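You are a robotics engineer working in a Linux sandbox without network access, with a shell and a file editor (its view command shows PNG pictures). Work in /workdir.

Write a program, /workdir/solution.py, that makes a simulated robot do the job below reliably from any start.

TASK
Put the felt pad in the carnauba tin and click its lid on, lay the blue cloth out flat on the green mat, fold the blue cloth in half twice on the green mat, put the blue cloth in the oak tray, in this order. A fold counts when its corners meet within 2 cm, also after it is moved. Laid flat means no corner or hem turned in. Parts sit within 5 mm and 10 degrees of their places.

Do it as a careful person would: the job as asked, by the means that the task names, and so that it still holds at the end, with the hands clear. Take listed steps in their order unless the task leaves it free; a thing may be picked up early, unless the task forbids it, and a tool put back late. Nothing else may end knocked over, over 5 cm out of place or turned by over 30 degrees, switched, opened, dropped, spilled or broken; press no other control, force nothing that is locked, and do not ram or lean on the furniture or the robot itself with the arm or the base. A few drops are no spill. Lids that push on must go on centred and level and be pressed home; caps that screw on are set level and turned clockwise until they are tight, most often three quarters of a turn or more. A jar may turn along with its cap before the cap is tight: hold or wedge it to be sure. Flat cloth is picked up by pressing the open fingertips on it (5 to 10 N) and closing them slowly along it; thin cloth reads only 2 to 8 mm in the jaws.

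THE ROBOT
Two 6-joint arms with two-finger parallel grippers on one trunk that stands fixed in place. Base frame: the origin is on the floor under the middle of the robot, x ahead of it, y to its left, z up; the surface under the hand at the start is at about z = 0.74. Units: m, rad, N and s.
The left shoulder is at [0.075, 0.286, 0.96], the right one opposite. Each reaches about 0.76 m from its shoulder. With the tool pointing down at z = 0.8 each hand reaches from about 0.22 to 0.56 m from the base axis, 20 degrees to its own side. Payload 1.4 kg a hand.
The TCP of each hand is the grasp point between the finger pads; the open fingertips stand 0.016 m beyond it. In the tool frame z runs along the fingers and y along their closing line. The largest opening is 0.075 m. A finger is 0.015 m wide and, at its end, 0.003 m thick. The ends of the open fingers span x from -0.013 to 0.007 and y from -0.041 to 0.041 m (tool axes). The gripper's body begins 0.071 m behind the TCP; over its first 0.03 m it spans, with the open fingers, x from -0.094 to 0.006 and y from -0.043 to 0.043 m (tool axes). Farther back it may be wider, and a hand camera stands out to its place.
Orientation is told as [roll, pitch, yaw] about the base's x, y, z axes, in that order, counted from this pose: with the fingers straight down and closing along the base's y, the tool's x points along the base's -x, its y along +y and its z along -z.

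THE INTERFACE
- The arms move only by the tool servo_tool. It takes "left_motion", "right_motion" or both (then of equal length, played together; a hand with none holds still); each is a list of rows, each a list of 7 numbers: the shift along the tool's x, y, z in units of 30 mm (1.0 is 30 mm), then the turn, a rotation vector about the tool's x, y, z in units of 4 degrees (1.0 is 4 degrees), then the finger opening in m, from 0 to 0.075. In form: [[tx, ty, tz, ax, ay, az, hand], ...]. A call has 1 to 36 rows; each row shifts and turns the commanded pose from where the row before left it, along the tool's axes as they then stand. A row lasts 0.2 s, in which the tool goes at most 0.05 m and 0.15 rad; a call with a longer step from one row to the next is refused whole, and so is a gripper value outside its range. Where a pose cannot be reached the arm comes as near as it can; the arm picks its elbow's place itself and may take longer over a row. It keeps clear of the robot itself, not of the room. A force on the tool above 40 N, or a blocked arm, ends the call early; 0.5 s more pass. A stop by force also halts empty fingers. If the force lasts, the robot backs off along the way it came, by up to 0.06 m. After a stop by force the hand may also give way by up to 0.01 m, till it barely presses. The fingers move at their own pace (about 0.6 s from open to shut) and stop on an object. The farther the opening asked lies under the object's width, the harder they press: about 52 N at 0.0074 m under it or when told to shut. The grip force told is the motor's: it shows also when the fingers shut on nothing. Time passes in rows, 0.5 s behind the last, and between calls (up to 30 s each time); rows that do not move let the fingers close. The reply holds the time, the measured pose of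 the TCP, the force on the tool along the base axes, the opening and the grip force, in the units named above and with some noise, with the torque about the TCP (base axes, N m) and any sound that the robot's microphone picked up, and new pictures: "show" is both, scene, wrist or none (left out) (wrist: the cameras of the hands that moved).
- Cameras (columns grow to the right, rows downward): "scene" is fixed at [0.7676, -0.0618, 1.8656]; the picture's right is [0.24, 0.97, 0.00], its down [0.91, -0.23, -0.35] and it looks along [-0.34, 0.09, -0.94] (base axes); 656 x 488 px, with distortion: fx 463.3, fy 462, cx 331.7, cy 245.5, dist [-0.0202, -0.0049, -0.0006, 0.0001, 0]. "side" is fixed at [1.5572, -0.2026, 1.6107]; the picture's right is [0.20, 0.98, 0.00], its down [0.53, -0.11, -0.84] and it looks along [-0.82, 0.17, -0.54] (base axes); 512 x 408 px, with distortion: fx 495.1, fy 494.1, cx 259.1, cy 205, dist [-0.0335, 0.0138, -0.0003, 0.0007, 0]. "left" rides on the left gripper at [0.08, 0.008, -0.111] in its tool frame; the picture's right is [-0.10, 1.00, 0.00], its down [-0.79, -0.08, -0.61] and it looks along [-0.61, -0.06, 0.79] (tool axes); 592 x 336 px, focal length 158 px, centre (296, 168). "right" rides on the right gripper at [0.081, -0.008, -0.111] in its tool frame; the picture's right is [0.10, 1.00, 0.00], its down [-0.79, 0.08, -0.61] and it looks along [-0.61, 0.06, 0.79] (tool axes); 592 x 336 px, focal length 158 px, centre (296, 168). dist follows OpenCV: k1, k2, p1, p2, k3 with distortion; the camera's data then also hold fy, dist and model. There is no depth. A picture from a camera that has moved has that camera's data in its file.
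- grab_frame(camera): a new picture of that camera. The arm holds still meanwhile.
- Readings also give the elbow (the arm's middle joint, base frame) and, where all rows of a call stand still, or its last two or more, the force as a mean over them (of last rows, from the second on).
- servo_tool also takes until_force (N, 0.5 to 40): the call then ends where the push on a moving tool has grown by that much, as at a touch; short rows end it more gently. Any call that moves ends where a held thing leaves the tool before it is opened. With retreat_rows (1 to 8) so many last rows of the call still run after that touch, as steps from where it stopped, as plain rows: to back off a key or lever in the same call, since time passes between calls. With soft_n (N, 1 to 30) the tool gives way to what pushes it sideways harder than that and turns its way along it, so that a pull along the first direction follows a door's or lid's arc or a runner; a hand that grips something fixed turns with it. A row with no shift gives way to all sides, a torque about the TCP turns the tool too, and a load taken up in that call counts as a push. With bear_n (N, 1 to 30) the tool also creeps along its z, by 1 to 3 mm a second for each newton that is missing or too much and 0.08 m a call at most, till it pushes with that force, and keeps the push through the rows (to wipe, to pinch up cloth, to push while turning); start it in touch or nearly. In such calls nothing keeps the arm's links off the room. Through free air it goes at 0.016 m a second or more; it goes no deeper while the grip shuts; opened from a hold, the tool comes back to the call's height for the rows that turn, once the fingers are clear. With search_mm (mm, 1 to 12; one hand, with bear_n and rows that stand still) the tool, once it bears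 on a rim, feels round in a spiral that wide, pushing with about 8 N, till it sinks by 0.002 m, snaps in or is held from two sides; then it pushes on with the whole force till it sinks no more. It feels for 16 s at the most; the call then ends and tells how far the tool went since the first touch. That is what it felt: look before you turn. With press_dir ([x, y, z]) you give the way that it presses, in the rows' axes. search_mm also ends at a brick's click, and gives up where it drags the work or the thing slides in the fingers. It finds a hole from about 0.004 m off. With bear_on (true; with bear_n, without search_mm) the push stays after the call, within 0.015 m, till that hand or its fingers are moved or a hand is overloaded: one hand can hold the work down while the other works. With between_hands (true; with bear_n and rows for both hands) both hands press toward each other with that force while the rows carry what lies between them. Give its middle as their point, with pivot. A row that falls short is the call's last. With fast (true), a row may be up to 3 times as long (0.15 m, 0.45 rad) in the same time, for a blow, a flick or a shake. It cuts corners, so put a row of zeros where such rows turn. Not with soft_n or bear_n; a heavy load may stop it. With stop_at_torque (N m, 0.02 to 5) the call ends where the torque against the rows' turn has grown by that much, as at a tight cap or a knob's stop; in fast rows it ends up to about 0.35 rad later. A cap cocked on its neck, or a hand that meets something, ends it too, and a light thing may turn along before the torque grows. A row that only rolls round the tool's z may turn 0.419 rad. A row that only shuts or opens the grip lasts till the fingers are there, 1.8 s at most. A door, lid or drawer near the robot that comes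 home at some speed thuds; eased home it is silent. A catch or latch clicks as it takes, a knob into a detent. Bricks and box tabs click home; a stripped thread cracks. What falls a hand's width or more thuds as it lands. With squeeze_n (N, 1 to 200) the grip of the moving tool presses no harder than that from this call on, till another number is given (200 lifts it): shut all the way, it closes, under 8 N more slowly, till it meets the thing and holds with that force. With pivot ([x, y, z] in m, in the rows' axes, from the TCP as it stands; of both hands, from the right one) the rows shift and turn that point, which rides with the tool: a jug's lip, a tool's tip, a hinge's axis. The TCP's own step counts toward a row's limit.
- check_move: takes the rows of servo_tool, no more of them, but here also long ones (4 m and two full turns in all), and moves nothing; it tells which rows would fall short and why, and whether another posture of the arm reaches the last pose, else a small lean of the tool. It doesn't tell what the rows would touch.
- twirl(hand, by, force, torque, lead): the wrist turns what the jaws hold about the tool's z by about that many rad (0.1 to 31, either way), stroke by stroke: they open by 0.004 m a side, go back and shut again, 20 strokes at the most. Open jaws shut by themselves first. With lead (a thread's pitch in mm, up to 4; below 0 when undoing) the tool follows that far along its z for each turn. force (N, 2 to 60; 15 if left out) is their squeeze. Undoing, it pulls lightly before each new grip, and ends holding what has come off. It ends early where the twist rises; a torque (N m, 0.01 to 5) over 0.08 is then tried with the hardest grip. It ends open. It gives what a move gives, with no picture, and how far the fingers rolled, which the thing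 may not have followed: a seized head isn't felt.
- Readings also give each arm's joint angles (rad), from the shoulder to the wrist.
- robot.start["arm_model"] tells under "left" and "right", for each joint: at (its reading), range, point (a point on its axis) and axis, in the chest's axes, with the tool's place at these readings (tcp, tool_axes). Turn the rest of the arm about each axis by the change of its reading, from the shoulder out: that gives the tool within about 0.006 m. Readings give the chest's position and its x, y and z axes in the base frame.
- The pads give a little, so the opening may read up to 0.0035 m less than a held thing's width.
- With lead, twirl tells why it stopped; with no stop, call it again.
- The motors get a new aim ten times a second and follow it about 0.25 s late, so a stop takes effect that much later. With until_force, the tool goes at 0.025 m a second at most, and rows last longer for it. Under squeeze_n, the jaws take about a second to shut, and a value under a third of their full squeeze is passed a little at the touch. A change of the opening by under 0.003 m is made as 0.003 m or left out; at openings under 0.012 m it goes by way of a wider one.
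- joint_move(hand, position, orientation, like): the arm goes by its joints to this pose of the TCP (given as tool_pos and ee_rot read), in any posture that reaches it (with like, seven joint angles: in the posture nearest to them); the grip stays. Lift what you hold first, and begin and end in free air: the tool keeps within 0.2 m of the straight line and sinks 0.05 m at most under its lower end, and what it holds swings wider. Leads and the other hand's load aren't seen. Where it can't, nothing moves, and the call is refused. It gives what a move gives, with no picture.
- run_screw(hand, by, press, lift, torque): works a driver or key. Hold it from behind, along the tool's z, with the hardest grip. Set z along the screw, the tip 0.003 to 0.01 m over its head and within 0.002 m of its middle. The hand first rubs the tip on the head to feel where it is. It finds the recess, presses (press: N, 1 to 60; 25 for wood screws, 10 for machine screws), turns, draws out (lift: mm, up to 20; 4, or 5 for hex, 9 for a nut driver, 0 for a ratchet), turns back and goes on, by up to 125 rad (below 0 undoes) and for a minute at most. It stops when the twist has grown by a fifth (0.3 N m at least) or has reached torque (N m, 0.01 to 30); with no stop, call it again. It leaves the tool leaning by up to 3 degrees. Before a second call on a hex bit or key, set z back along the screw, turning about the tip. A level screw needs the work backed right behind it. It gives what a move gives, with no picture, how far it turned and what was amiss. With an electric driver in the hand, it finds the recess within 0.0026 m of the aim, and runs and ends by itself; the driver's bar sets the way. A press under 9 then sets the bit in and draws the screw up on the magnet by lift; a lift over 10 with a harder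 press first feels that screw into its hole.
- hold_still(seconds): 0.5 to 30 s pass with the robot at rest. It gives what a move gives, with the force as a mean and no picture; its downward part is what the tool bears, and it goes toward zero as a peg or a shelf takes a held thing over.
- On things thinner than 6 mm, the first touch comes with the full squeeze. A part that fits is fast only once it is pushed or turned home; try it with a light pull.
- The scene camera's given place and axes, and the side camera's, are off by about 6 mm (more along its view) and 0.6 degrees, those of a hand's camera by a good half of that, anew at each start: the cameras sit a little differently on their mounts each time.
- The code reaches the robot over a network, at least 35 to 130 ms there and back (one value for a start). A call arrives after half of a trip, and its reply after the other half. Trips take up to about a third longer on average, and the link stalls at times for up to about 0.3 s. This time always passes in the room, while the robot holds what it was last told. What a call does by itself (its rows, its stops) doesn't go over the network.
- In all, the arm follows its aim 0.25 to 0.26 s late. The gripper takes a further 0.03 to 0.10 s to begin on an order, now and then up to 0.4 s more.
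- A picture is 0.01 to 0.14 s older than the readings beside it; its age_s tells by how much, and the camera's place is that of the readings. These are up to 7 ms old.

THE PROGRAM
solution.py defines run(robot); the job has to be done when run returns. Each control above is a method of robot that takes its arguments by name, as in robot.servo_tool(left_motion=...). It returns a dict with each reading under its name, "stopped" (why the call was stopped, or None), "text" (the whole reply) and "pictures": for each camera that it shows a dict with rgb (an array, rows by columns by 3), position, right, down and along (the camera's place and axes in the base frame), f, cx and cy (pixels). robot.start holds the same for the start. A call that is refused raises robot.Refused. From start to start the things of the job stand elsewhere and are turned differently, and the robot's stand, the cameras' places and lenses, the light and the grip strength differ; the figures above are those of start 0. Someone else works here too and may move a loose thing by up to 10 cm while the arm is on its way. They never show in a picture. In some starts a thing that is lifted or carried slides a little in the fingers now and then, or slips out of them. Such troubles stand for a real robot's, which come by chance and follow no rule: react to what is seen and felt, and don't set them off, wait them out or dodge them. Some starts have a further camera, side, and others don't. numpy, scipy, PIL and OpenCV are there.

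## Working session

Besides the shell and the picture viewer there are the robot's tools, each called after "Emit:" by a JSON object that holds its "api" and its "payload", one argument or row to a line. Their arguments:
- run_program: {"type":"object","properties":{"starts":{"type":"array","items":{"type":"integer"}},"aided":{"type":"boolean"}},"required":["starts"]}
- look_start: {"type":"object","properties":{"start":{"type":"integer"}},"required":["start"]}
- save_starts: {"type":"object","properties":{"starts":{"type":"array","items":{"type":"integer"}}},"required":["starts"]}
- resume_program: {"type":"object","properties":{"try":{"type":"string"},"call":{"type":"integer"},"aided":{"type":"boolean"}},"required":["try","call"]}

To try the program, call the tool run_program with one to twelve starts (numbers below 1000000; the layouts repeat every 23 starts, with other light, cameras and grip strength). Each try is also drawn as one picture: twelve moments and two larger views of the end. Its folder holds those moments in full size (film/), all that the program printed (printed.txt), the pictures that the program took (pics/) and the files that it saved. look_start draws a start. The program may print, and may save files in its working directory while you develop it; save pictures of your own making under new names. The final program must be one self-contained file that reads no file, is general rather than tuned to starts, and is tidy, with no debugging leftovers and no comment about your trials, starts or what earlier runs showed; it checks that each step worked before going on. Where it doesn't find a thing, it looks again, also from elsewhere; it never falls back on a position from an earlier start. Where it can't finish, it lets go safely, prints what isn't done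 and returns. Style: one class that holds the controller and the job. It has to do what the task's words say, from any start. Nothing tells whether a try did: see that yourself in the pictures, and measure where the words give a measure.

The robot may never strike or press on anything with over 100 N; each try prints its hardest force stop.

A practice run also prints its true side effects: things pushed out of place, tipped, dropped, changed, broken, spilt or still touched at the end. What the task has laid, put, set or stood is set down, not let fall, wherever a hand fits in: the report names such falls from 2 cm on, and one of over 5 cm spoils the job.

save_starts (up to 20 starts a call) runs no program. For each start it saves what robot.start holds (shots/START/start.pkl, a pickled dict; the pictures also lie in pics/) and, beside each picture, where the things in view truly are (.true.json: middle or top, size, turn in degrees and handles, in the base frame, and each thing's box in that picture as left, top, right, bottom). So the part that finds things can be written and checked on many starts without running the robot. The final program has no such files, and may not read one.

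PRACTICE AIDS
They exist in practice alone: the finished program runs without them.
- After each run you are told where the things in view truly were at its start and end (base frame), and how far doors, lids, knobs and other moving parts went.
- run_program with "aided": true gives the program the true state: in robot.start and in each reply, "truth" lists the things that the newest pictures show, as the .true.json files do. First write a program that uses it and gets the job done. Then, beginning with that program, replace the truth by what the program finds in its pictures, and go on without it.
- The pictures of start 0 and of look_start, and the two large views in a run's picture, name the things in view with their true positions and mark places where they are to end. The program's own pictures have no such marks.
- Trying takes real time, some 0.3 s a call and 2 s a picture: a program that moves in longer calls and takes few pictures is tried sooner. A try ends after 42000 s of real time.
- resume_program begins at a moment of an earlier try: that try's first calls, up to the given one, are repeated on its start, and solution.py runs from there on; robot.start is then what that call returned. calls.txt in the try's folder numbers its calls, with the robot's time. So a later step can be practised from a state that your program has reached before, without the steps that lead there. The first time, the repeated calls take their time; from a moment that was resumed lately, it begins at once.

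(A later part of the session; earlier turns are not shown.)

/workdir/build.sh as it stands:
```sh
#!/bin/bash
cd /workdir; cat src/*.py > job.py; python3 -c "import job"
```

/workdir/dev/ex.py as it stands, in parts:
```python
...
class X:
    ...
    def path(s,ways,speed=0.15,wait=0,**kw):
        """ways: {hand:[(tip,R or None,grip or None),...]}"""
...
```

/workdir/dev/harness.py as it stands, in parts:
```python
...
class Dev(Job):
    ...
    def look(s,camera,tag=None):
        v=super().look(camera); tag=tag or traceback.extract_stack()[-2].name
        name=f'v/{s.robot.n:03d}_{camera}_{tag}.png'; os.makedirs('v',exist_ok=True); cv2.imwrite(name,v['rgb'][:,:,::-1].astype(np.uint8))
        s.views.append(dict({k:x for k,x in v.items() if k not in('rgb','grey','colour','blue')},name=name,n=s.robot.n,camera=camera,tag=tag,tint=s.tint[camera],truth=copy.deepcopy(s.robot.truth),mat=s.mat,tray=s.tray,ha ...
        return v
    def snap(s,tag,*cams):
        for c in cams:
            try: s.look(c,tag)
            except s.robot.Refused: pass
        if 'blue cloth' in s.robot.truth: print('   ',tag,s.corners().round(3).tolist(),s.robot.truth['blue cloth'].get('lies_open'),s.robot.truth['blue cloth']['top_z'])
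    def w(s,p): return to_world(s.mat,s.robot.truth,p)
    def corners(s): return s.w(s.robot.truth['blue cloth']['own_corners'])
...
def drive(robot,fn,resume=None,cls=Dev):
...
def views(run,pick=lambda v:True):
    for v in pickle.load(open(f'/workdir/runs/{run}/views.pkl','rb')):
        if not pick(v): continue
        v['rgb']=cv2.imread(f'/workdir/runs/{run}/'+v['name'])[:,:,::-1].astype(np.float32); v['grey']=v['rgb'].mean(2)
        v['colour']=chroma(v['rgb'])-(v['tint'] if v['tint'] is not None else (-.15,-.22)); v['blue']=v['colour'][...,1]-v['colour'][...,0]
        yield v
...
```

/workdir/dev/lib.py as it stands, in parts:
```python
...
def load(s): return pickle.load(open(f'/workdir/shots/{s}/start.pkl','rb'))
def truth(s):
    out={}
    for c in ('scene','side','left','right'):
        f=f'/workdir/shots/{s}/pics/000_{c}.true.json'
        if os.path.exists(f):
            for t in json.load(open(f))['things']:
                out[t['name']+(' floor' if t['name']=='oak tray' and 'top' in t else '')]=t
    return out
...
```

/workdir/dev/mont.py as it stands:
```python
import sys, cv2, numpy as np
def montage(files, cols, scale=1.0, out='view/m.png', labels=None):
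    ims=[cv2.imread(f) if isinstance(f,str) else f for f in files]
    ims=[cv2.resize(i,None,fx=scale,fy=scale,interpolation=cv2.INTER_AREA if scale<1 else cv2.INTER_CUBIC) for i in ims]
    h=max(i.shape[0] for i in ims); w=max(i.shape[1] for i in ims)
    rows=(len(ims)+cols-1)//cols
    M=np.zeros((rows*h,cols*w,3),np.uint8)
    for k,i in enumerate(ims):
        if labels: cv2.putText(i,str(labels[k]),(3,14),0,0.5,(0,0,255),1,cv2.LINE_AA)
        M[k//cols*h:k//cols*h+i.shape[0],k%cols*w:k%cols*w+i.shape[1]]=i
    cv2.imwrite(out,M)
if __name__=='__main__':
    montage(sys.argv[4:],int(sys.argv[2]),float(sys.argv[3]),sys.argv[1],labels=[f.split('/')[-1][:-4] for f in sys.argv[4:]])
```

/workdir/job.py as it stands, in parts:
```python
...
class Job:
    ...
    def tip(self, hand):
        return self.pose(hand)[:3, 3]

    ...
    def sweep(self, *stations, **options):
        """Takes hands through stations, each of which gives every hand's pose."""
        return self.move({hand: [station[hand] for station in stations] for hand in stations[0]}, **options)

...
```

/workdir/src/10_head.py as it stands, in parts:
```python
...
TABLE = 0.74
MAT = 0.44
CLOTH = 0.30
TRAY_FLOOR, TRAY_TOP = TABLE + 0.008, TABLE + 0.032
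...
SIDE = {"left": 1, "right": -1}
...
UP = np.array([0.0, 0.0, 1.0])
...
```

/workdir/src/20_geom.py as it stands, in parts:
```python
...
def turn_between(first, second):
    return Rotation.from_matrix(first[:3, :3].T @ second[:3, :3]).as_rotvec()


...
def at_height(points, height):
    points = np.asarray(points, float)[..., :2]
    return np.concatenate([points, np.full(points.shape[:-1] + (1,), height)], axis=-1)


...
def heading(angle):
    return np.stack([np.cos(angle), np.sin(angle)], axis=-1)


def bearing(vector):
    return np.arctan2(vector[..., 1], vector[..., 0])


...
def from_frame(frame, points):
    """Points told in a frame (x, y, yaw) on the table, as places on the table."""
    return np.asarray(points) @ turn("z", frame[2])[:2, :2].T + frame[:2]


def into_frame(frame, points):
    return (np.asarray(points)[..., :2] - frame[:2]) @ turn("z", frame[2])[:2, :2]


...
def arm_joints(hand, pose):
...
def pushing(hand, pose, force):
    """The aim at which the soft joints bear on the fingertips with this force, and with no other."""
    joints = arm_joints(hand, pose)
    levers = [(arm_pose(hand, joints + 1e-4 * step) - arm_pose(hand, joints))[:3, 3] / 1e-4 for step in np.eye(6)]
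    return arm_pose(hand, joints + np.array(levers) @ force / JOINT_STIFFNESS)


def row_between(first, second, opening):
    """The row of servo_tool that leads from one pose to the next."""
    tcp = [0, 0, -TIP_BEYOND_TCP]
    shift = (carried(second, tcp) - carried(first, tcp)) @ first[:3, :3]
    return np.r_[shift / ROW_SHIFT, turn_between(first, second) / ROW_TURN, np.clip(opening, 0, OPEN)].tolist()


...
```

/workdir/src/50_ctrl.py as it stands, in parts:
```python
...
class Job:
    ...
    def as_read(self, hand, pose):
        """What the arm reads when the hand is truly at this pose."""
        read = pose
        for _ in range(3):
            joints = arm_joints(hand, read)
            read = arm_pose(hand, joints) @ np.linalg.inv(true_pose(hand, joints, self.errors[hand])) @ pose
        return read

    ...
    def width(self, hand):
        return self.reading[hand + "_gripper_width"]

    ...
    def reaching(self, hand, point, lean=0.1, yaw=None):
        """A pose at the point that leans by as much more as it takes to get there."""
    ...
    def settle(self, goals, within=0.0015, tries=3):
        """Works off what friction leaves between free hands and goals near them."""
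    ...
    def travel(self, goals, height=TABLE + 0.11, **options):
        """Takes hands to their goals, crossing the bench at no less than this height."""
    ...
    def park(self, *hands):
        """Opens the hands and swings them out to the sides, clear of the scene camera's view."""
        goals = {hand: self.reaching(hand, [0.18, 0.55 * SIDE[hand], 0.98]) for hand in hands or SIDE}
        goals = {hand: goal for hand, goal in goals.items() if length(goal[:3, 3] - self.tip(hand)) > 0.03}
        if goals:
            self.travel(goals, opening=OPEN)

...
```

View /workdir/view/m.png

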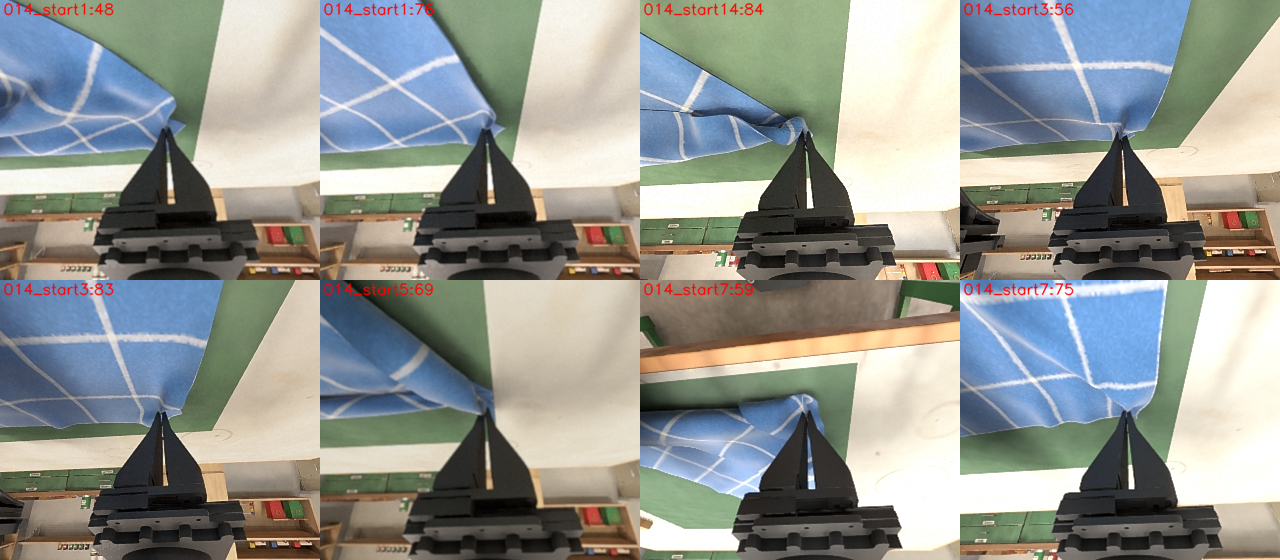

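```bash
cd /workdir && sed -i 's/^CLOTH = 0.30/CLOTH = 0.325/' src/10_head.py && ./build.sh && cat > solution.py <<'E'
import sys; sys.path.insert(0,'/workdir/dev')
from harness import *
def exp(j):
    j.look('scene','s')
    idx={'left':2,'right':1}
    def cs(): c=j.corners(); return {h:c[idx[h]] for h in SIDE}
    for k,(op,ins,rel) in enumerate([(.034,.02,0),(.044,.025,0),(.028,.02,0),(.044,.018,0),(.036,.028,.785),(.05,.032,0),(.04,.02,1.57),(.034,.02,0)]):
        c=cs(); yaw={h:SIDE[h]*(-.785+rel) for h in SIDE}
        pl={h:c[h][:2]+ins*heading(-SIDE[h]*.785) for h in SIDE}
        P=lambda z,d=0:{h:j.reaching(h,at_height(pl[h]+d*heading(-SIDE[h]*.785),TABLE+z),yaw=yaw[h]) for h in SIDE}
        j.travel(P(.015),opening=op,height=TABLE+.05); j.settle(P(.012),.002,2)
        dn=P(-.002); j.sweep(dn,{h:pushing(h,p,-5*UP) for h,p in dn.items()},rows=2)
        j.sweep(dict.fromkeys(SIDE),opening=0.,rows=2,squeeze_n=200)
        j.sweep(dn,P(.04,.01),rows=2); j.snap(f'held{k}','left','right'); c1=cs()
        print('VAR',k,op,ins,rel,[(round(j.width(h)*1000,1),((c1[h]-j.tip(h))*1000).round()) for h in SIDE])
        j.sweep(P(.003),rows=2); j.sweep(dict.fromkeys(SIDE),opening=op); j.sweep(P(.04)); j.snap(f'free{k}','left','right'); c2=cs()
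        print('VAR    after',[((c2[h]-c[h])*1000).round() for h in SIDE])
def run(robot): drive(robot,exp,resume=('014_start3',87))
E
```

```text
(no output)
```

Emit:
{"api": "resume_program", "payload": {
  "try": "014_start3",
  "call": 87,
  "aided": true
}}

```text
start 3: the program ran to its end; ended at 270 s after 96 calls; force stops 0; side effects: none; picture: runs/015_start3/film.png
truly, at the start (base frame, m): felt pad middle [0.401, -0.523, 0.757], turned -14.0 degrees; carnauba tin lid middle [0.433, -0.668, 0.765], turned -104.0 degrees; blue cloth middle [0.461, 0.138, 0.758], its own corners [[0.41, 0.177, 0.741], [0.369, 0.083, 0.746], [0.565, 0.102, 0.741], [0.507, 0.263, 0.741]], 27% lying open; green mat top [0.42, -0.18, 0.74], turned -90.0 degrees; oak tray top [0.426, -0.506, 0.748], turned -14.0 degrees; carnauba wax tin middle [0.34, -0.646, 0.769], turned -14.0 degrees; oak tray middle [0.416, -0.547, 0.756], turned -14.0 degrees
truly, at the end (base frame, m): felt pad middle [0.401, -0.523, 0.757], turned -14.0 degrees; carnauba tin lid middle [0.433, -0.668, 0.765], turned -104.0 degrees; blue cloth middle [0.389, -0.156, 0.742], its own corners [[0.532, -0.273, 0.741], [0.222, -0.308, 0.747], [0.232, 0.005, 0.746], [0.55, -0.006, 0.741]], 94% lying open; green mat top [0.42, -0.18, 0.74], turned -90.0 degrees; oak tray top [0.426, -0.506, 0.748], turned -14.0 degrees; oak tray middle [0.416, -0.547, 0.756], turned -14.0 degrees; carnauba wax tin middle [0.34, -0.646, 0.769], turned -14.0 degrees
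 real 287 cpu 2
```

```bash
cd /workdir && grep -E "VAR|\+[3-9]\.. sweep" runs/015_start3/log.txt | cut -c1-170; python3 - <<'E'
import sys,glob; sys.path.insert(0,'dev')
from harness import *
from mont import montage
L=[];lab=[]
for tag in('held','free'):
  for v in views('015_start3',lambda v:v['camera']=='left' and v['tag'].startswith(tag)):
        L.append(v['rgb'][80:200,220:370,::-1].astype(np.uint8).copy()); lab.append(v['tag'])
montage(L,8,1.1,labels=lab)
E
```

```text
VAR 0 0.034 0.02 0 [(1.9, array([-16.,  11.,   5.])), (1.2, array([-13., -17.,  -0.]))]
VAR    after [array([-7., -6.,  7.]), array([-13.,   7.,   0.])]
#104 t190+6.3 sweep l[ 0.279 -0.002  0.743] F[0 1 6] w2.6 g17 r[ 0.269 -0.274  0.742] F[ 0  0 13] w2.9 g10 
VAR 1 0.044 0.025 0 [(2.6, array([-17.,  13.,  15.])), (2.6, array([-17., -13.,  15.]))]
VAR    after [array([-13.,  -7.,   3.]), array([-6., -4.,  3.])]
#116 t206+6.0 sweep l[ 0.261 -0.     0.743] F[0 1 6] w1.9 g55 r[ 0.255 -0.282  0.742] F[-1  0 14] w0.0 g43 
VAR 2 0.028 0.02 0 [(1.9, array([-16.,  14.,   7.])), (0.0, array([-27., -23., -32.]))]
VAR    after [array([-2.,  2., -2.]), array([-11.,   0.,  -2.])]
#128 t221+6.4 sweep l[0.258 0.003 0.742] F[ 1 -1  6] w2.9 g8 r[ 0.247 -0.284  0.741] F[ 1  1 15] w3.1 g8 
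VAR 3 0.044 0.018 0 [(2.9, array([-13.,  10.,   2.])), (2.6, array([-7., -7., 19.]))]
VAR    after [array([-14.,  -6.,  -3.]), array([-3., -8.,  7.])]
VAR 4 0.036 0.028 0.785 [(1.2, array([-23.,   3.,  -6.])), (0.0, array([-30., -27., -46.]))]
VAR    after [array([  1., -16.,   3.]), array([-4.,  1., -1.])]
#153 t248+6.3 sweep l[ 0.253 -0.03   0.749] F[1 0 0] w0.0 g42 r[ 0.245 -0.279  0.752] F[ 0  0 -1] w0.0 g42 
VAR 5 0.05 0.032 0 [(0.0, array([-32.,  52., -51.])), (0.0, array([-33., -28., -47.]))]
VAR    after [array([-1., 18., -3.]), array([-5.,  2., -1.])]
VAR 6 0.04 0.02 1.57 [(0.0, array([-14.,  34., -65.])), (0.0, array([-13., -21., -54.]))]
VAR    after [array([0., 0., 0.]), array([0., 0., 0.])]
VAR 7 0.034 0.02 0 [(0.0, array([-20.,  26., -98.])), (0.0, array([-24., -13., -85.]))]
VAR    after [array([0., 0., 0.]), array([0., 0., 0.])]
```

View /workdir/view/m.png

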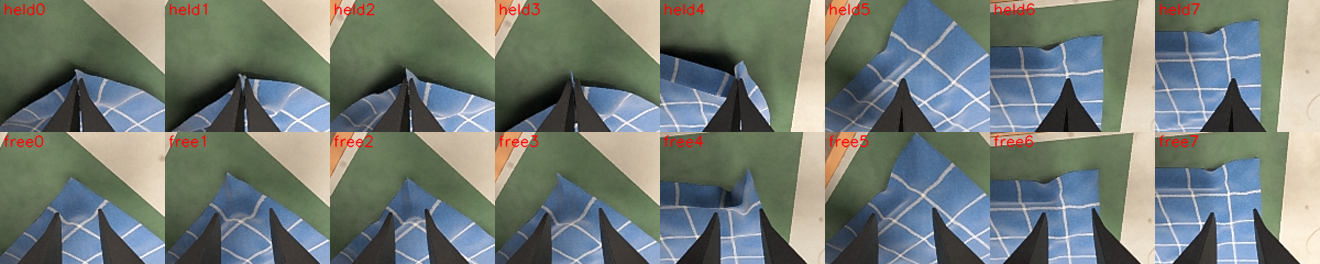

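```bash
cd /workdir && sed -n '/^#137/,/^#177/p' runs/015_start3/log.txt | grep '^#' | cut -c1-330; grep -n "keeps\|short\|clear" runs/015_start3/calls.txt | head; tail -3 runs/015_start3/calls.txt
```

```text
#137 t228+2.4 exp l[ 0.249 -0.013  0.76 ] F[-1  0  2] w35.5 g0 r[ 0.247 -0.284  0.756] F[0 0 1] w36.2 g0 
#138 t229+0.9 settle l[ 0.249 -0.011  0.753] F[0 0 0] w35.5 g0 r[ 0.246 -0.283  0.751] F[ 1  0 -1] w36.2 g0 
#139 t230+0.8 sweep l[ 0.248 -0.011  0.75 ] F[-1  0 -1] w35.5 g0 r[ 0.246 -0.284  0.751] F[ 0 -1  0] w36.2 g0 
#140 t231+1.2 sweep l[ 0.249 -0.011  0.749] F[0 0 1] w1.2 g55 r[ 0.245 -0.283  0.75 ] F[0 1 0] w0.0 g39 
#141 t232+1.5 sweep l[ 0.258 -0.02   0.799] F[-1  1 -1] w1.2 g55 r[ 0.253 -0.276  0.794] F[1 0 0] w0.0 g40 
#144 t233+1.2 sweep l[ 0.253 -0.017  0.766] F[0 0 1] w1.2 g55 r[ 0.25  -0.281  0.76 ] F[0 1 0] w0.0 g39 
#145 t234+1.0 sweep l[ 0.253 -0.016  0.765] F[0 0 0] w36.0 g0 r[ 0.249 -0.281  0.759] F[0 0 1] w36.0 g0 
#146 t235+0.8 sweep l[ 0.25  -0.013  0.799] F[0 0 0] w36.0 g0 r[ 0.248 -0.282  0.794] F[ 0  0 -2] w36.0 g0 
#149 t238+2.4 exp l[ 0.256 -0.035  0.78 ] F[0 1 0] w50.2 g0 r[ 0.249 -0.28   0.773] F[ 0 -1  1] w49.9 g0 
#150 t239+1.0 settle l[ 0.253 -0.031  0.755] F[ 0  0 -1] w50.2 g0 r[ 0.246 -0.281  0.754] F[0 0 2] w49.9 g0 
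#151 t240+1.0 settle l[ 0.253 -0.03   0.752] F[ 0  1 -1] w50.2 g0 r[ 0.245 -0.28   0.752] F[0 0 1] w49.9 g0 
#152 t241+1.6 sweep l[ 0.254 -0.03   0.75 ] F[0 1 0] w50.2 g0 r[ 0.245 -0.28   0.752] F[0 0 0] w49.9 g0 
#153 t248+6.3 sweep l[ 0.253 -0.03   0.749] F[1 0 0] w0.0 g42 r[ 0.245 -0.279  0.752] F[ 0  0 -1] w0.0 g42 
#154 t249+1.4 sweep l[ 0.261 -0.04   0.797] F[-1  1  0] w0.0 g42 r[ 0.25  -0.273  0.794] F[ 0 -1 -1] w0.0 g42 
#157 t250+1.2 sweep l[ 0.257 -0.037  0.766] F[0 0 0] w0.0 g42 r[ 0.249 -0.278  0.761] F[ 0 -1  1] w0.0 g42 
#158 t251+1.2 sweep l[ 0.256 -0.036  0.764] F[0 0 0] w49.7 g0 r[ 0.248 -0.278  0.76 ] F[0 0 0] w49.9 g0 
#159 t252+0.8 sweep l[ 0.255 -0.033  0.796] F[ 0  0 -1] w49.7 g0 r[ 0.246 -0.279  0.795] F[0 0 0] w49.9 g0 
#162 t254+2.4 exp l[ 0.241 -0.022  0.808] F[ 1 -2  0] w39.6 g0 r[ 0.233 -0.282  0.806] F[1 1 0] w39.8 g0 
#163 t256+1.4 sweep l[ 0.244 -0.014  0.786] F[0 0 0] w39.6 g0 r[ 0.232 -0.286  0.788] F[ 0 -1 -1] w39.8 g0 
#164 t257+1.4 sweep l[ 0.245 -0.014  0.785] F[0 1 0] w0.0 g43 r[ 0.23  -0.287  0.787] F[ 0 -1  0] w0.0 g42 
#165 t259+1.3 sweep l[ 0.242 -0.022  0.81 ] F[-1  1  1] w0.0 g42 r[ 0.23  -0.281  0.801] F[ 0 -1  0] w0.0 g42 
#168 t260+1.1 sweep l[ 0.241 -0.019  0.779] F[-1  0  1] w0.0 g42 r[ 0.232 -0.289  0.768] F[0 0 1] w0.0 g42 
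#169 t261+1.0 sweep l[ 0.24  -0.018  0.777] F[0 0 0] w40.1 g0 r[ 0.232 -0.29   0.768] F[-1  0  0] w40.1 g0 
#170 t262+0.8 sweep l[ 0.241 -0.016  0.811] F[ 0  0 -1] w40.1 g0 r[ 0.231 -0.29   0.801] F[ 0  0 -1] w40.1 g0 
#173 t263+1.5 exp l[ 0.241 -0.015  0.821] F[ 0 -1 -1] w34.1 g0 r[ 0.232 -0.289  0.807] F[-1  0  0] w34.1 g0 
#174 t264+1.4 sweep l[ 0.236 -0.014  0.801] F[0 1 1] w34.1 g0 r[ 0.231 -0.288  0.791] F[1 0 0] w34.1 g0 
#175 t266+1.3 sweep l[ 0.235 -0.015  0.8  ] F[0 0 0] w0.0 g42 r[ 0.23  -0.288  0.79 ] F[0 1 0] w0.0 g42 
#176 t267+1.4 sweep l[ 0.248 -0.015  0.844] F[ 1  1 -1] w0.0 g42 r[ 0.241 -0.288  0.832] F[ 0 -1  0] w0.0 g42 
#179 t268+1.2 sweep l[ 0.242 -0.016  0.815] F[ 0 -1  1] w0.0 g42 r[ 0.235 -0.288  0.798] F[1 0 0] w0.0 g42 
#180 t269+1.0 sweep l[ 0.242 -0.016  0.814] F[0 0 0] w34.1 g0 r[ 0.234 -0.289  0.797] F[0 0 0] w34.1 g0 
#181 t270+0.8 sweep l[ 0.241 -0.014  0.845] F[ 0  1 -1] w34.1 g0 r[ 0.231 -0.289  0.808] F[ 0  1 -1] w34.1 g0 
181 270.1 s servo_tool
182 270.1 s grab_frame
183 270.2 s grab_frame
```

```bash
cd /workdir && ls runs/015_start3 | head -20; sed -n '/^#125/,/^#137/p' runs/015_start3/log.txt | grep '^#' | cut -c1-330; sed -n 135,142p runs/015_start3/calls.txt; python3 - <<'E'
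import sys; sys.path.insert(0,'dev')
from harness import *
S=pickle.load(open('runs/015_start3/states.pkl','rb'))
for n in (125,126,127,128,129,132,134,137,138,139,140,141,144,146,149,152,162,163,173,174):
    s=S[n]; print(n,[(s['aim'][h][:3,3],((s['read'][h]-s['aim'][h])[:3,3]*1000).round(),turn_between(s['aim'][h],s['read'][h])) for h in ['left']],arm_joints('left',s['aim']['left']),np.array(s['reading']['left_joint angles']))
E
```

```text
calls.txt
film
film.png
job_used.py
log.txt
pics
printed.txt
solution.py
states.pkl
v
views.pkl
#125 t212+1.8 exp l[0.259 0.002 0.759] F[1 0 1] w43.9 g0 r[ 0.243 -0.283  0.757] F[0 1 1] w43.9 g0 
#126 t213+1.0 settle l[0.256 0.003 0.753] F[1 0 0] w43.9 g0 r[ 0.242 -0.283  0.752] F[1 0 0] w43.9 g0 
#127 t214+1.3 sweep l[0.257 0.003 0.742] F[0 1 6] w43.9 g0 r[ 0.243 -0.283  0.741] F[-1  2 13] w43.9 g0 
#128 t221+6.4 sweep l[0.258 0.003 0.742] F[ 1 -1  6] w2.9 g8 r[ 0.247 -0.284  0.741] F[ 1  1 15] w3.1 g8 
#129 t222+1.4 sweep l[ 0.263 -0.004  0.778] F[-1  1  0] w2.9 g8 r[ 0.248 -0.278  0.778] F[ 0  0 -2] w2.6 g6 
#132 t224+1.2 sweep l[ 0.259 -0.     0.747] F[0 0 1] w2.9 g7 r[ 0.244 -0.283  0.744] F[0 1 0] w2.6 g6 
#133 t225+1.1 sweep l[0.259 0.001 0.746] F[ 1 -1 -1] w43.7 g0 r[ 0.243 -0.283  0.743] F[0 0 0] w44.4 g0 
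#134 t225+0.8 sweep l[0.256 0.002 0.78 ] F[-1  0 -1] w43.7 g0 r[ 0.242 -0.284  0.777] F[-1  0 -1] w44.4 g0 
#137 t228+2.4 exp l[ 0.249 -0.013  0.76 ] F[-1  0  2] w35.5 g0 r[ 0.247 -0.284  0.756] F[0 0 1] w36.2 g0 
135 225.4 s grab_frame
136 225.6 s grab_frame
137 227.8 s servo_tool
138 228.7 s servo_tool
139 229.5 s servo_tool
140 230.7 s servo_tool
141 232.2 s servo_tool
142 232.3 s grab_frame
125 [(array([ 0.258, -0.007,  0.754]), array([ 4., -1.,  4.]), array([ 0.002, -0.021,  0.001]))] [0.977 0.668 1.799 0.577 1.571 0.165] [0.97  0.654 0.    1.805 0.565 1.573 0.159]
126 [(array([ 0.255, -0.005,  0.748]), array([ 4., -2.,  3.]), array([ 0.002, -0.019,  0.002]))] [0.983 0.673 1.82  0.551 1.572 0.171] [0.977 0.661 0.    1.822 0.541 1.573 0.162]
127 [(array([ 0.254, -0.001,  0.728]), array([ 5., -6., 13.]), array([ 0.004, -0.032,  0.   ]))] [0.978 0.73  1.82  0.517 1.573 0.165] [0.976 0.695 0.    1.817 0.524 1.574 0.164]
128 [(array([ 0.254, -0.001,  0.728]), array([ 7., -6., 13.]), array([ 0.   , -0.033,  0.001]))] [0.978 0.73  1.82  0.517 1.573 0.165] [0.974 0.696 0.    1.812 0.525 1.578 0.161]
129 [(array([ 0.266, -0.013,  0.779]), array([ 1., -0., -2.]), array([ 0.   , -0.009, -0.001]))] [0.971 0.644 1.721 0.679 1.571 0.159] [0.97  0.642 0.    1.731 0.661 1.573 0.159]
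132 [(array([ 0.258, -0.007,  0.742]), array([ 4., -3.,  4.]), array([ 0.001, -0.022,  0.001]))] [0.977 0.697 1.807 0.54  1.571 0.165] [0.974 0.684 0.    1.806 0.531 1.573 0.161]
134 [(array([ 0.259, -0.006,  0.779]), array([ 1., -1., -0.]), array([ 0.004, -0.012,  0.002]))] [0.976 0.613 1.775 0.656 1.571 0.164] [0.974 0.607 0.    1.785 0.639 1.569 0.161]
137 [(array([ 0.25 , -0.019,  0.754]), array([ 1., -4.,  5.]), array([ 0.017, -0.004,  0.008]))] [0.968 0.665 1.803 0.618 1.634 0.939] [0.969 0.653 0.    1.801 0.616 1.627 0.93 ]
138 [(array([ 0.25 , -0.016,  0.747]), array([ 1., -4.,  4.]), array([ 0.019, -0.004,  0.007]))] [0.965 0.673 1.825 0.589 1.634 0.936] [0.965 0.663 0.    1.82  0.586 1.627 0.929]
139 [(array([ 0.247, -0.011,  0.728]), array([ 4., -9., 22.]), array([ 0.046, -0.011,  0.005]))] [0.969 0.727 1.825 0.563 1.645 0.94 ] [0.967 0.668 0.    1.82  0.581 1.627 0.93 ]
140 [(array([ 0.247, -0.011,  0.728]), array([ 5., -9., 21.]), array([ 0.048, -0.017,  0.002]))] [0.969 0.727 1.825 0.563 1.645 0.94 ] [0.965 0.668 0.    1.827 0.572 1.63  0.932]
141 [(array([ 0.258, -0.026,  0.779]), array([ 3., -3., 18.]), array([ 0.032, -0.013, -0.001]))] [0.963 0.641 1.725 0.72  1.634 0.934] [0.958 0.59  0.    1.728 0.737 1.625 0.927]
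144 [(array([ 0.25 , -0.019,  0.742]), array([ 6., -7., 23.]), array([ 0.039, -0.018,  0.003]))] [0.969 0.694 1.812 0.582 1.634 0.94 ] [0.963 0.634 0.    1.805 0.606 1.625 0.929]
146 [(array([ 0.25 , -0.019,  0.779]), array([ 3., -3., 19.]), array([ 0.036, -0.017,  0.001]))] [0.968 0.61  1.779 0.698 1.634 0.938] [0.963 0.553 0.    1.787 0.707 1.627 0.93 ]
149 [(array([ 0.255, -0.039,  0.755]), array([ 5., -6., 25.]), array([ 0.016, -0.045, -0.009]))] [1.026 0.745 1.656 0.644 1.576 0.213] [1.021 0.679 0.    1.656 0.66  1.569 0.218]
152 [(array([ 0.252, -0.032,  0.727]), array([ 6., -8., 22.]), array([ 0.018, -0.047, -0.003]))] [1.027 0.805 1.678 0.587 1.578 0.214] [1.023 0.744 0.    1.682 0.593 1.571 0.213]
162 [(array([ 0.243, -0.011,  0.754]), array([  1., -20.,  53.]), array([0.119, 0.02 , 0.79 ]))] [0.959 0.598 1.926 0.642 1.65  1.717] [0.986 0.555 0.    1.744 0.761 1.604 0.946]
163 [(array([ 0.238, -0.001,  0.728]), array([  8., -22.,  57.]), array([ 0.141, -0.003,  0.778]))] [0.96  0.662 1.948 0.59  1.662 1.717] [0.981 0.588 0.    1.791 0.689 1.632 0.951]
173 [(array([ 0.246, -0.012,  0.754]), array([ -2., -11.,  67.]), array([-0.044, -0.002, -0.785]))] [1.012 0.661 1.811 0.572 1.574 0.199] [0.977 0.515 0.    1.751 0.801 1.607 0.949]
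174 [(array([ 0.242, -0.006,  0.728]), array([ -3., -17.,  72.]), array([-0.018, -0.008, -0.785]))] [1.013 0.723 1.832 0.512 1.577 0.2  ] [0.979 0.546 0.    1.792 0.731 1.592 0.951]
```

```bash
cd /workdir && python3 - <<'E'
import sys; sys.path.insert(0,'dev')
from harness import *
S=pickle.load(open('runs/015_start3/states.pkl','rb'))
for n in (139,162,173):
    r=S[n]['reading']; print(n,r['stopped'],[k for k in r if not k.startswith(('left','right'))]); print('\n'.join(l[:300] for l in r['text'].split('\n') if not re.match(r'(left|right)_|chest',l)))
E
grep -E "^#(139|162|173)" runs/015_start3/log.txt; grep -v "^#\|^VAR\|^    " runs/015_start3/log.txt | head
```

```text
139 None ['stopped', 'text', 'time_s', 'chest position', 'chest axes', 'truth', 'pictures']
time_s: 229.5
left hand out of reach, approached as far as the arm can: row 1 (row 1: the arm would meet the robot's body; short by 0.003 m and 0.0 rad)
right hand out of reach, approached as far as the arm can: row 1 (row 1: the arm would meet the robot's body; short by 0.007 m and 0.0 rad)
left joints allow a turn about the tool's z of: [1.92, -1.047]
right joints allow a turn about the tool's z of: [1.92, -1.92]
162 None ['stopped', 'text', 'time_s', 'chest position', 'chest axes', 'truth', 'pictures']
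time_s: 254.5
right hand out of reach, approached as far as the arm can: row 7 (row 7: the arm would meet the robot's body; short by 0.001 m and 0.07 rad)
left joints allow a turn about the tool's z of: [3.142, -1.047]
right joints allow a turn about the tool's z of: [2.094, -1.92]
173 None ['stopped', 'text', 'time_s', 'chest position', 'chest axes', 'truth', 'pictures']
time_s: 263.0
right hand out of reach, approached as far as the arm can: row 1 (row 1: the arm would meet the robot's body; short by 0.005 m and 0.0 rad)
left joints allow a turn about the tool's z of: [3.142, -1.047]
right joints allow a turn about the tool's z of: [0.0, -2.094]
#139 t230+0.8 sweep l[ 0.248 -0.011  0.75 ] F[-1  0 -1] w35.5 g0 r[ 0.246 -0.284  0.751] F[ 0 -1  0] w36.2 g0 
#162 t254+2.4 exp l[ 0.241 -0.022  0.808] F[ 1 -2  0] w39.6 g0 r[ 0.233 -0.282  0.806] F[1 1 0] w39.8 g0 
#173 t263+1.5 exp l[ 0.241 -0.015  0.821] F[ 0 -1 -1] w34.1 g0 r[ 0.232 -0.289  0.807] F[-1  0  0] w34.1 g0 
RESULT None
```

```bash
cd /workdir && cat > solution.py <<'E'
import sys; sys.path.insert(0,'/workdir/dev')
from harness import *
def exp(j):
    j.park(); h='right'
    def rows(h,poses):
        line=[j.aim[h]]+poses; return [row_between(a,b,.04) for a,b in zip(line,line[1:])]
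    first=True
    for z in(.74,.85,1.07):
      for y in(0.1,-.1,-.3,-.5):
        out=[]
        for yaw in(-1.57,-.78,0,.78,1.57):
            xs=np.arange(.36,.1,-.01); ps=[j.as_read(h,j.reaching(h,[x,y,z],yaw=yaw)) for x in xs]
            r=j.robot.check_move(right_motion=rows(h,ps))
            if first: print({k:v for k,v in r.items() if k!='truth'}); first=False
            m=re.search(r'row (\d+): ([^;)]*)',r['text']); out.append(f'{xs[int(m.group(1))-1]:.2f} {m.group(2)[-14:]}' if m else r['text'][:20])
        print(z,y,out)
    for x in(.3,.55):
      for yaw in(-.78,0,.78):
        gs=np.arange(.3,0.02,-.01); 
        r=j.robot.check_move(**{h+'_motion':rows(h,[j.as_read(h,j.reaching(h,[x,SIDE[h]*g/2,.75],yaw=yaw*SIDE[h])) for g in gs]) for h in SIDE})
        m=re.search(r'row (\d+): ([^;)]*)',r['text']); print(x,yaw,f'{gs[int(m.group(1))-1]:.2f} {m.group(2)}' if m else r['text'])
    print(r['text'][:600]); print(j.robot.check_move(right_motion=[[0,0,0,0,0,0,.04]]))
def run(robot): drive(robot,exp)
E
```

```text
(no output)
```

Emit:
{"api": "run_program", "payload": {
  "starts": [3],
  "aided": true
}}

```text
start 3: the program ran to its end; ended at 21 s after 68 calls; force stops 0; side effects: none; picture: runs/016_start3/film.png
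truly, at the start (base frame, m): felt pad middle [0.401, -0.523, 0.757], turned -14.0 degrees; carnauba tin lid middle [0.433, -0.668, 0.765], turned -104.0 degrees; blue cloth middle [0.461, 0.138, 0.758], its own corners [[0.41, 0.177, 0.741], [0.369, 0.083, 0.746], [0.565, 0.102, 0.741], [0.507, 0.263, 0.741]], 27% lying open; green mat top [0.42, -0.18, 0.74], turned -90.0 degrees; oak tray top [0.426, -0.506, 0.748], turned -14.0 degrees; carnauba wax tin middle [0.34, -0.646, 0.769], turned -14.0 degrees; oak tray middle [0.416, -0.547, 0.756], turned -14.0 degrees
truly, at the end (base frame, m): felt pad middle [0.401, -0.523, 0.757], turned -14.0 degrees; carnauba tin lid middle [0.433, -0.668, 0.765], turned -104.0 degrees; blue cloth middle [0.461, 0.138, 0.758], its own corners [[0.41, 0.177, 0.741], [0.369, 0.083, 0.746], [0.565, 0.102, 0.741], [0.507, 0.263, 0.741]], 27% lying open; green mat top [0.42, -0.18, 0.74], turned -90.0 degrees; oak tray top [0.426, -0.506, 0.748], turned -14.0 degrees; carnauba wax tin middle [0.34, -0.646, 0.769], turned -14.0 degrees; oak tray middle [0.416, -0.547, 0.756], turned -14.0 degrees
 real 32 cpu 12
```

```bash
cd /workdir && cut -c1-900 runs/016_start3/log.txt
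```

```text
#1 t4+4.4 park l[0.179 0.55  0.982] F[0 1 0] w74.9 g0 r[ 0.18  -0.549  0.982] F[1 0 0] w74.9 g0 
{'stopped': None, 'text': 'right hand would fall short: row 1, 2, 3, 4, 5, 6, 7, 8, 9, 10, 11, 12, 13, 14, 15, 16, 17, 18, 19, 20, 21, 22, 23, 24, 25, 26 (row 1: joint 6 at its end (1 is at the shoulder); short by 0.343 m and 0.454 rad; no clear posture reaches the last pose from here)', 'right hand would fall short': 'row 1, 2, 3, 4, 5, 6, 7, 8, 9, 10, 11, 12, 13, 14, 15, 16, 17, 18, 19, 20, 21, 22, 23, 24, 25, 26 (row 1: joint 6 at its end (1 is at the shoulder); short by 0.343 m and 0.454 rad; no clear posture reaches the last pose from here)', 'pictures': {}}
0.74 0.1 ['0.36 t the shoulder', "0.23 e robot's body", "0.26 e robot's body", "0.23 e robot's body", "0.22 e robot's body"]
0.74 -0.1 ['0.36 t the shoulder', "0.24 e robot's body", "0.26 e robot's body", "0.23 e robot's body", "0.22 e robot's body"]
0.74 -0.3 ["0.22 e robot's body", "0.24 e robot's body", "0.26 e robot's body", "0.23 e robot's body", "0.22 e robot's body"]
0.74 -0.5 ["0.18 e robot's body", "0.23 e robot's body", 'every row is in reac', "0.17 e robot's body", '0.36 t the shoulder']
0.85 0.1 ['0.36 t the shoulder', '0.36 t the shoulder', "0.16 e robot's body", "0.19 e robot's body", "0.20 e robot's body"]
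0.85 -0.1 ['0.36 t the shoulder', "0.19 e robot's body", "0.16 e robot's body", "0.19 e robot's body", "0.20 e robot's body"]
0.85 -0.3 ["0.20 e robot's body", "0.19 e robot's body", "0.23 e robot's body", "0.19 e robot's body", "0.20 e robot's body"]
0.85 -0.5 ['every row is in reac', 'every row is in reac', 'every row is in reac', '0.11 t the shoulder', '0.36 t the shoulder']
1.07 0.1 ['0.36 t the shoulder', '0.36 t the shoulder', '0.21 t the shoulder', 'every row is in reac', 'every row is in reac']
1.07 -0.1 ['0.36 t the shoulder', '0.36 t the shoulder', '0.18 t the shoulder', 'every row is in reac', 'every row is in reac']
1.07 -0.3 ['0.36 t the shoulder', '0.25 t the shoulder', 'every row is in reac', '0.25 t the shoulder', '0.36 t the shoulder']
1.07 -0.5 ['every row is in reac', 'every row is in reac', '0.18 t the shoulder', '0.36 t the shoulder', '0.36 t the shoulder']
0.3 -0.78 every row is in reach
0.3 0 every row is in reach
0.3 0.78 0.13 the arm would meet the other arm
0.55 -0.78 0.09 the arm would meet the other arm
0.55 0 0.13 the arm would meet the other arm
0.55 0.78 0.17 the arm would meet the other arm
left hand would fall short: row 14, 27, 28 (row 14: the arm would meet the other arm; short by 0.004 m and 0.0 rad; no clear posture reaches the last pose from here; it does with the tool turned by [-0.105, -0.105, -0.227] rad about the base axes)
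right hand would fall short: row 27, 28 (row 27: the arm can't take that pose from this posture; short by 0.005 m and 0.0 rad; no clear posture reaches the last pose from here; it does with the tool turned by [0.209, 0.052, 0.157] rad about the base axes)
{'stopped': None, 'text': 'every row is in reach', 'every row is in reach': '', 'truth': [{'name': 'felt pad', 'centre': [0.401, -0.523, 0.757], 'size': [0.041, 0.041, 0.019], 'yaw': -14.0, 'tilt': 0, 'foot_top_z': [0.748, 0.767]}, {'name': 'carnauba tin lid', 'centre': [0.433, -0.668, 0.765], 'size': [0.057, 0.056, 0.013], 'yaw': -104.0, 'tilt': 0, 'foot_top_z': [0.758, 0.771]}, {'name': 'blue cloth', 'centre': [0.461, 0.138, 0.758], 'corners': [[0.39, 0.073, 0.755], [0.565, 0.102, 0.741], [0.507, 0.263, 0.741], [0.371, 0.168, 0.742]], 'top_z': 0.799, 'own_corners': [[0.41, 0.177, 0.741], [0.369, 0.083, 0.746], [0.565, 0.102, 0.741], [0.507, 0.263, 0.741]], 'lies_open': 0.27}, {'name': 'green mat', 'top': [0.42, -0.18, 0.74], 'size': [0.44, 0.44], 'yaw': -90.0}, {'name': 'oak tray', 'top': [0.426, -0.506, 0.748], 'size': [0.208, 0.208], 'yaw': -14.0}, {'name': 'carnauba wax tin', 'centr
RESULT None
```

```bash
cd /workdir && python3 - <<'E'
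import sys; sys.path.insert(0,'dev')
from harness import *
import lib
for s in range(23):
    T=lib.truth(s); m=np.array(T['green mat']['top'][:2]); w=T['oak tray floor']; o=T['oak tray']
    fr=np.r_[w['top'][:2],bearing(np.array(o['centre'])-w['top'])]
    c=from_frame(fr,[[-.114,-.114],[.198,-.114],[.198,.114],[-.114,.114]]); k=c[:,1].argmax()
    f=lambda n:(into_frame(fr,T[n]['centre'])*1000).round().astype(int) if n in T else None
    print(s,m,'well',fr[:2],int(np.degrees(fr[2])),'corner rel mat',(c[k]-m),'pad',f('felt pad'),'tin',f('carnauba wax tin'),'lid',f('carnauba tin lid'),T['blue cloth']['centre'][:2])
E
```

```text
0 [0.47 0.02] well [ 0.355 -0.394] 5 corner rel mat [ 0.071 -0.282] pad [ 22 -20] tin [156 -50] lid [156  45] [0.497, 0.381]
1 [ 0.52 -0.13] well [ 0.499 -0.48 ] -130 corner rel mat [-0.035 -0.189] pad [ 22 -20] tin [156 -52] lid [157  43] [0.507, 0.168]
2 [ 0.42 -0.18] well [ 0.392 -0.515] 117 corner rel mat [-0.017 -0.107] pad [ 21 -20] tin [156 -49] lid [155  46] [0.446, 0.201]
3 [ 0.42 -0.18] well [ 0.426 -0.506] -103 corner rel mat [-0.078 -0.188] pad [ 22 -20] tin [156 -50] lid [156  45] [0.461, 0.138]
4 [ 0.52 -0.03] well [ 0.484 -0.306] 56 corner rel mat [-0.023 -0.048] pad [ 21 -20] tin None lid [156  44] [0.575, 0.292]
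5 [ 0.52 -0.13] well [ 0.483 -0.466] -111 corner rel mat [-0.102 -0.189] pad [ 22 -21] tin [156 -50] lid [156  45] [0.556, 0.204]
6 [0.47 0.02] well [ 0.421 -0.293] -2 corner rel mat [-0.157 -0.194] pad [ 22 -20] tin [156 -52] lid [156  43] [0.55, 0.362]
7 [ 0.47 -0.08] well [ 0.421 -0.454] 1 corner rel mat [ 0.146 -0.255] pad [ 22 -20] tin [156 -51] lid [156  44] [0.496, 0.241]
8 [ 0.47 -0.03] well [ 0.469 -0.392] -95 corner rel mat [-0.104 -0.238] pad [ 22 -20] tin [156 -49] lid [156  45] [0.511, 0.252]
9 [ 0.42 -0.13] well [ 0.339 -0.436] 34 corner rel mat [ 0.018 -0.1  ] pad [ 22 -20] tin [156 -50] lid [156  45] [0.417, 0.241]
10 [ 0.47 -0.13] well [ 0.417 -0.366] -53 corner rel mat [-0.029 -0.077] pad [ 22 -20] tin [156 -49] lid [156  45] [0.516, 0.184]
11 [0.47 0.02] well [ 0.429 -0.226] -22 corner rel mat [-0.103 -0.097] pad [ 22 -20] tin [155 -52] lid [157  43] [0.518, 0.39]
12 [ 0.42 -0.08] well [ 0.353 -0.352] 56 corner rel mat [-0.054 -0.044] pad [ 22 -20] tin [157 -49] lid [155  46] [0.4, 0.231]
13 [ 0.42 -0.13] well [ 0.354 -0.397] -109 corner rel mat [-0.135 -0.121] pad [ 22 -20] tin [155 -51] lid [156  44] [0.406, 0.218]
14 [0.52 0.02] well [ 0.455 -0.437] 77 corner rel mat [-0.134 -0.239] pad [ 22 -20] tin [155 -50] lid [156  45] [0.562, 0.357]
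15 [ 0.52 -0.03] well [ 0.514 -0.415] 60 corner rel mat [-0.007 -0.157] pad [ 23 -19] tin None lid [156  45] [0.541, 0.337]
16 [ 0.57 -0.13] well [ 0.591 -0.342] -152 corner rel mat [ 0.07  -0.059] pad [ 21 -20] tin [155 -50] lid [157  44] [0.628, 0.244]
17 [ 0.47 -0.08] well [ 0.492 -0.394] 67 corner rel mat [-0.008 -0.088] pad [ 22 -20] tin None lid [155  46] [0.437, 0.286]
18 [ 0.47 -0.13] well [ 0.487 -0.486] 106 corner rel mat [ 0.071 -0.134] pad [ 22 -20] tin [156 -50] lid [157  45] [0.447, 0.22]
19 [ 0.52 -0.13] well [ 0.575 -0.45 ] 144 corner rel mat [-0.041 -0.113] pad [ 22 -20] tin [156 -49] lid [155  46] [0.524, 0.27]
20 [ 0.52 -0.18] well [ 0.499 -0.395] -98 corner rel mat [-0.118 -0.086] pad [ 22 -20] tin [156 -50] lid [156  45] [0.5, 0.167]
21 [ 0.52 -0.08] well [ 0.531 -0.32 ] -111 corner rel mat [-0.054 -0.093] pad [ 22 -21] tin [156 -50] lid [156  45] [0.523, 0.199]
22 [ 0.52 -0.08] well [ 0.467 -0.351] -61 corner rel mat [-0.007 -0.117] pad [ 22 -20] tin [155 -51] lid [157  44] [0.541, 0.28]
```

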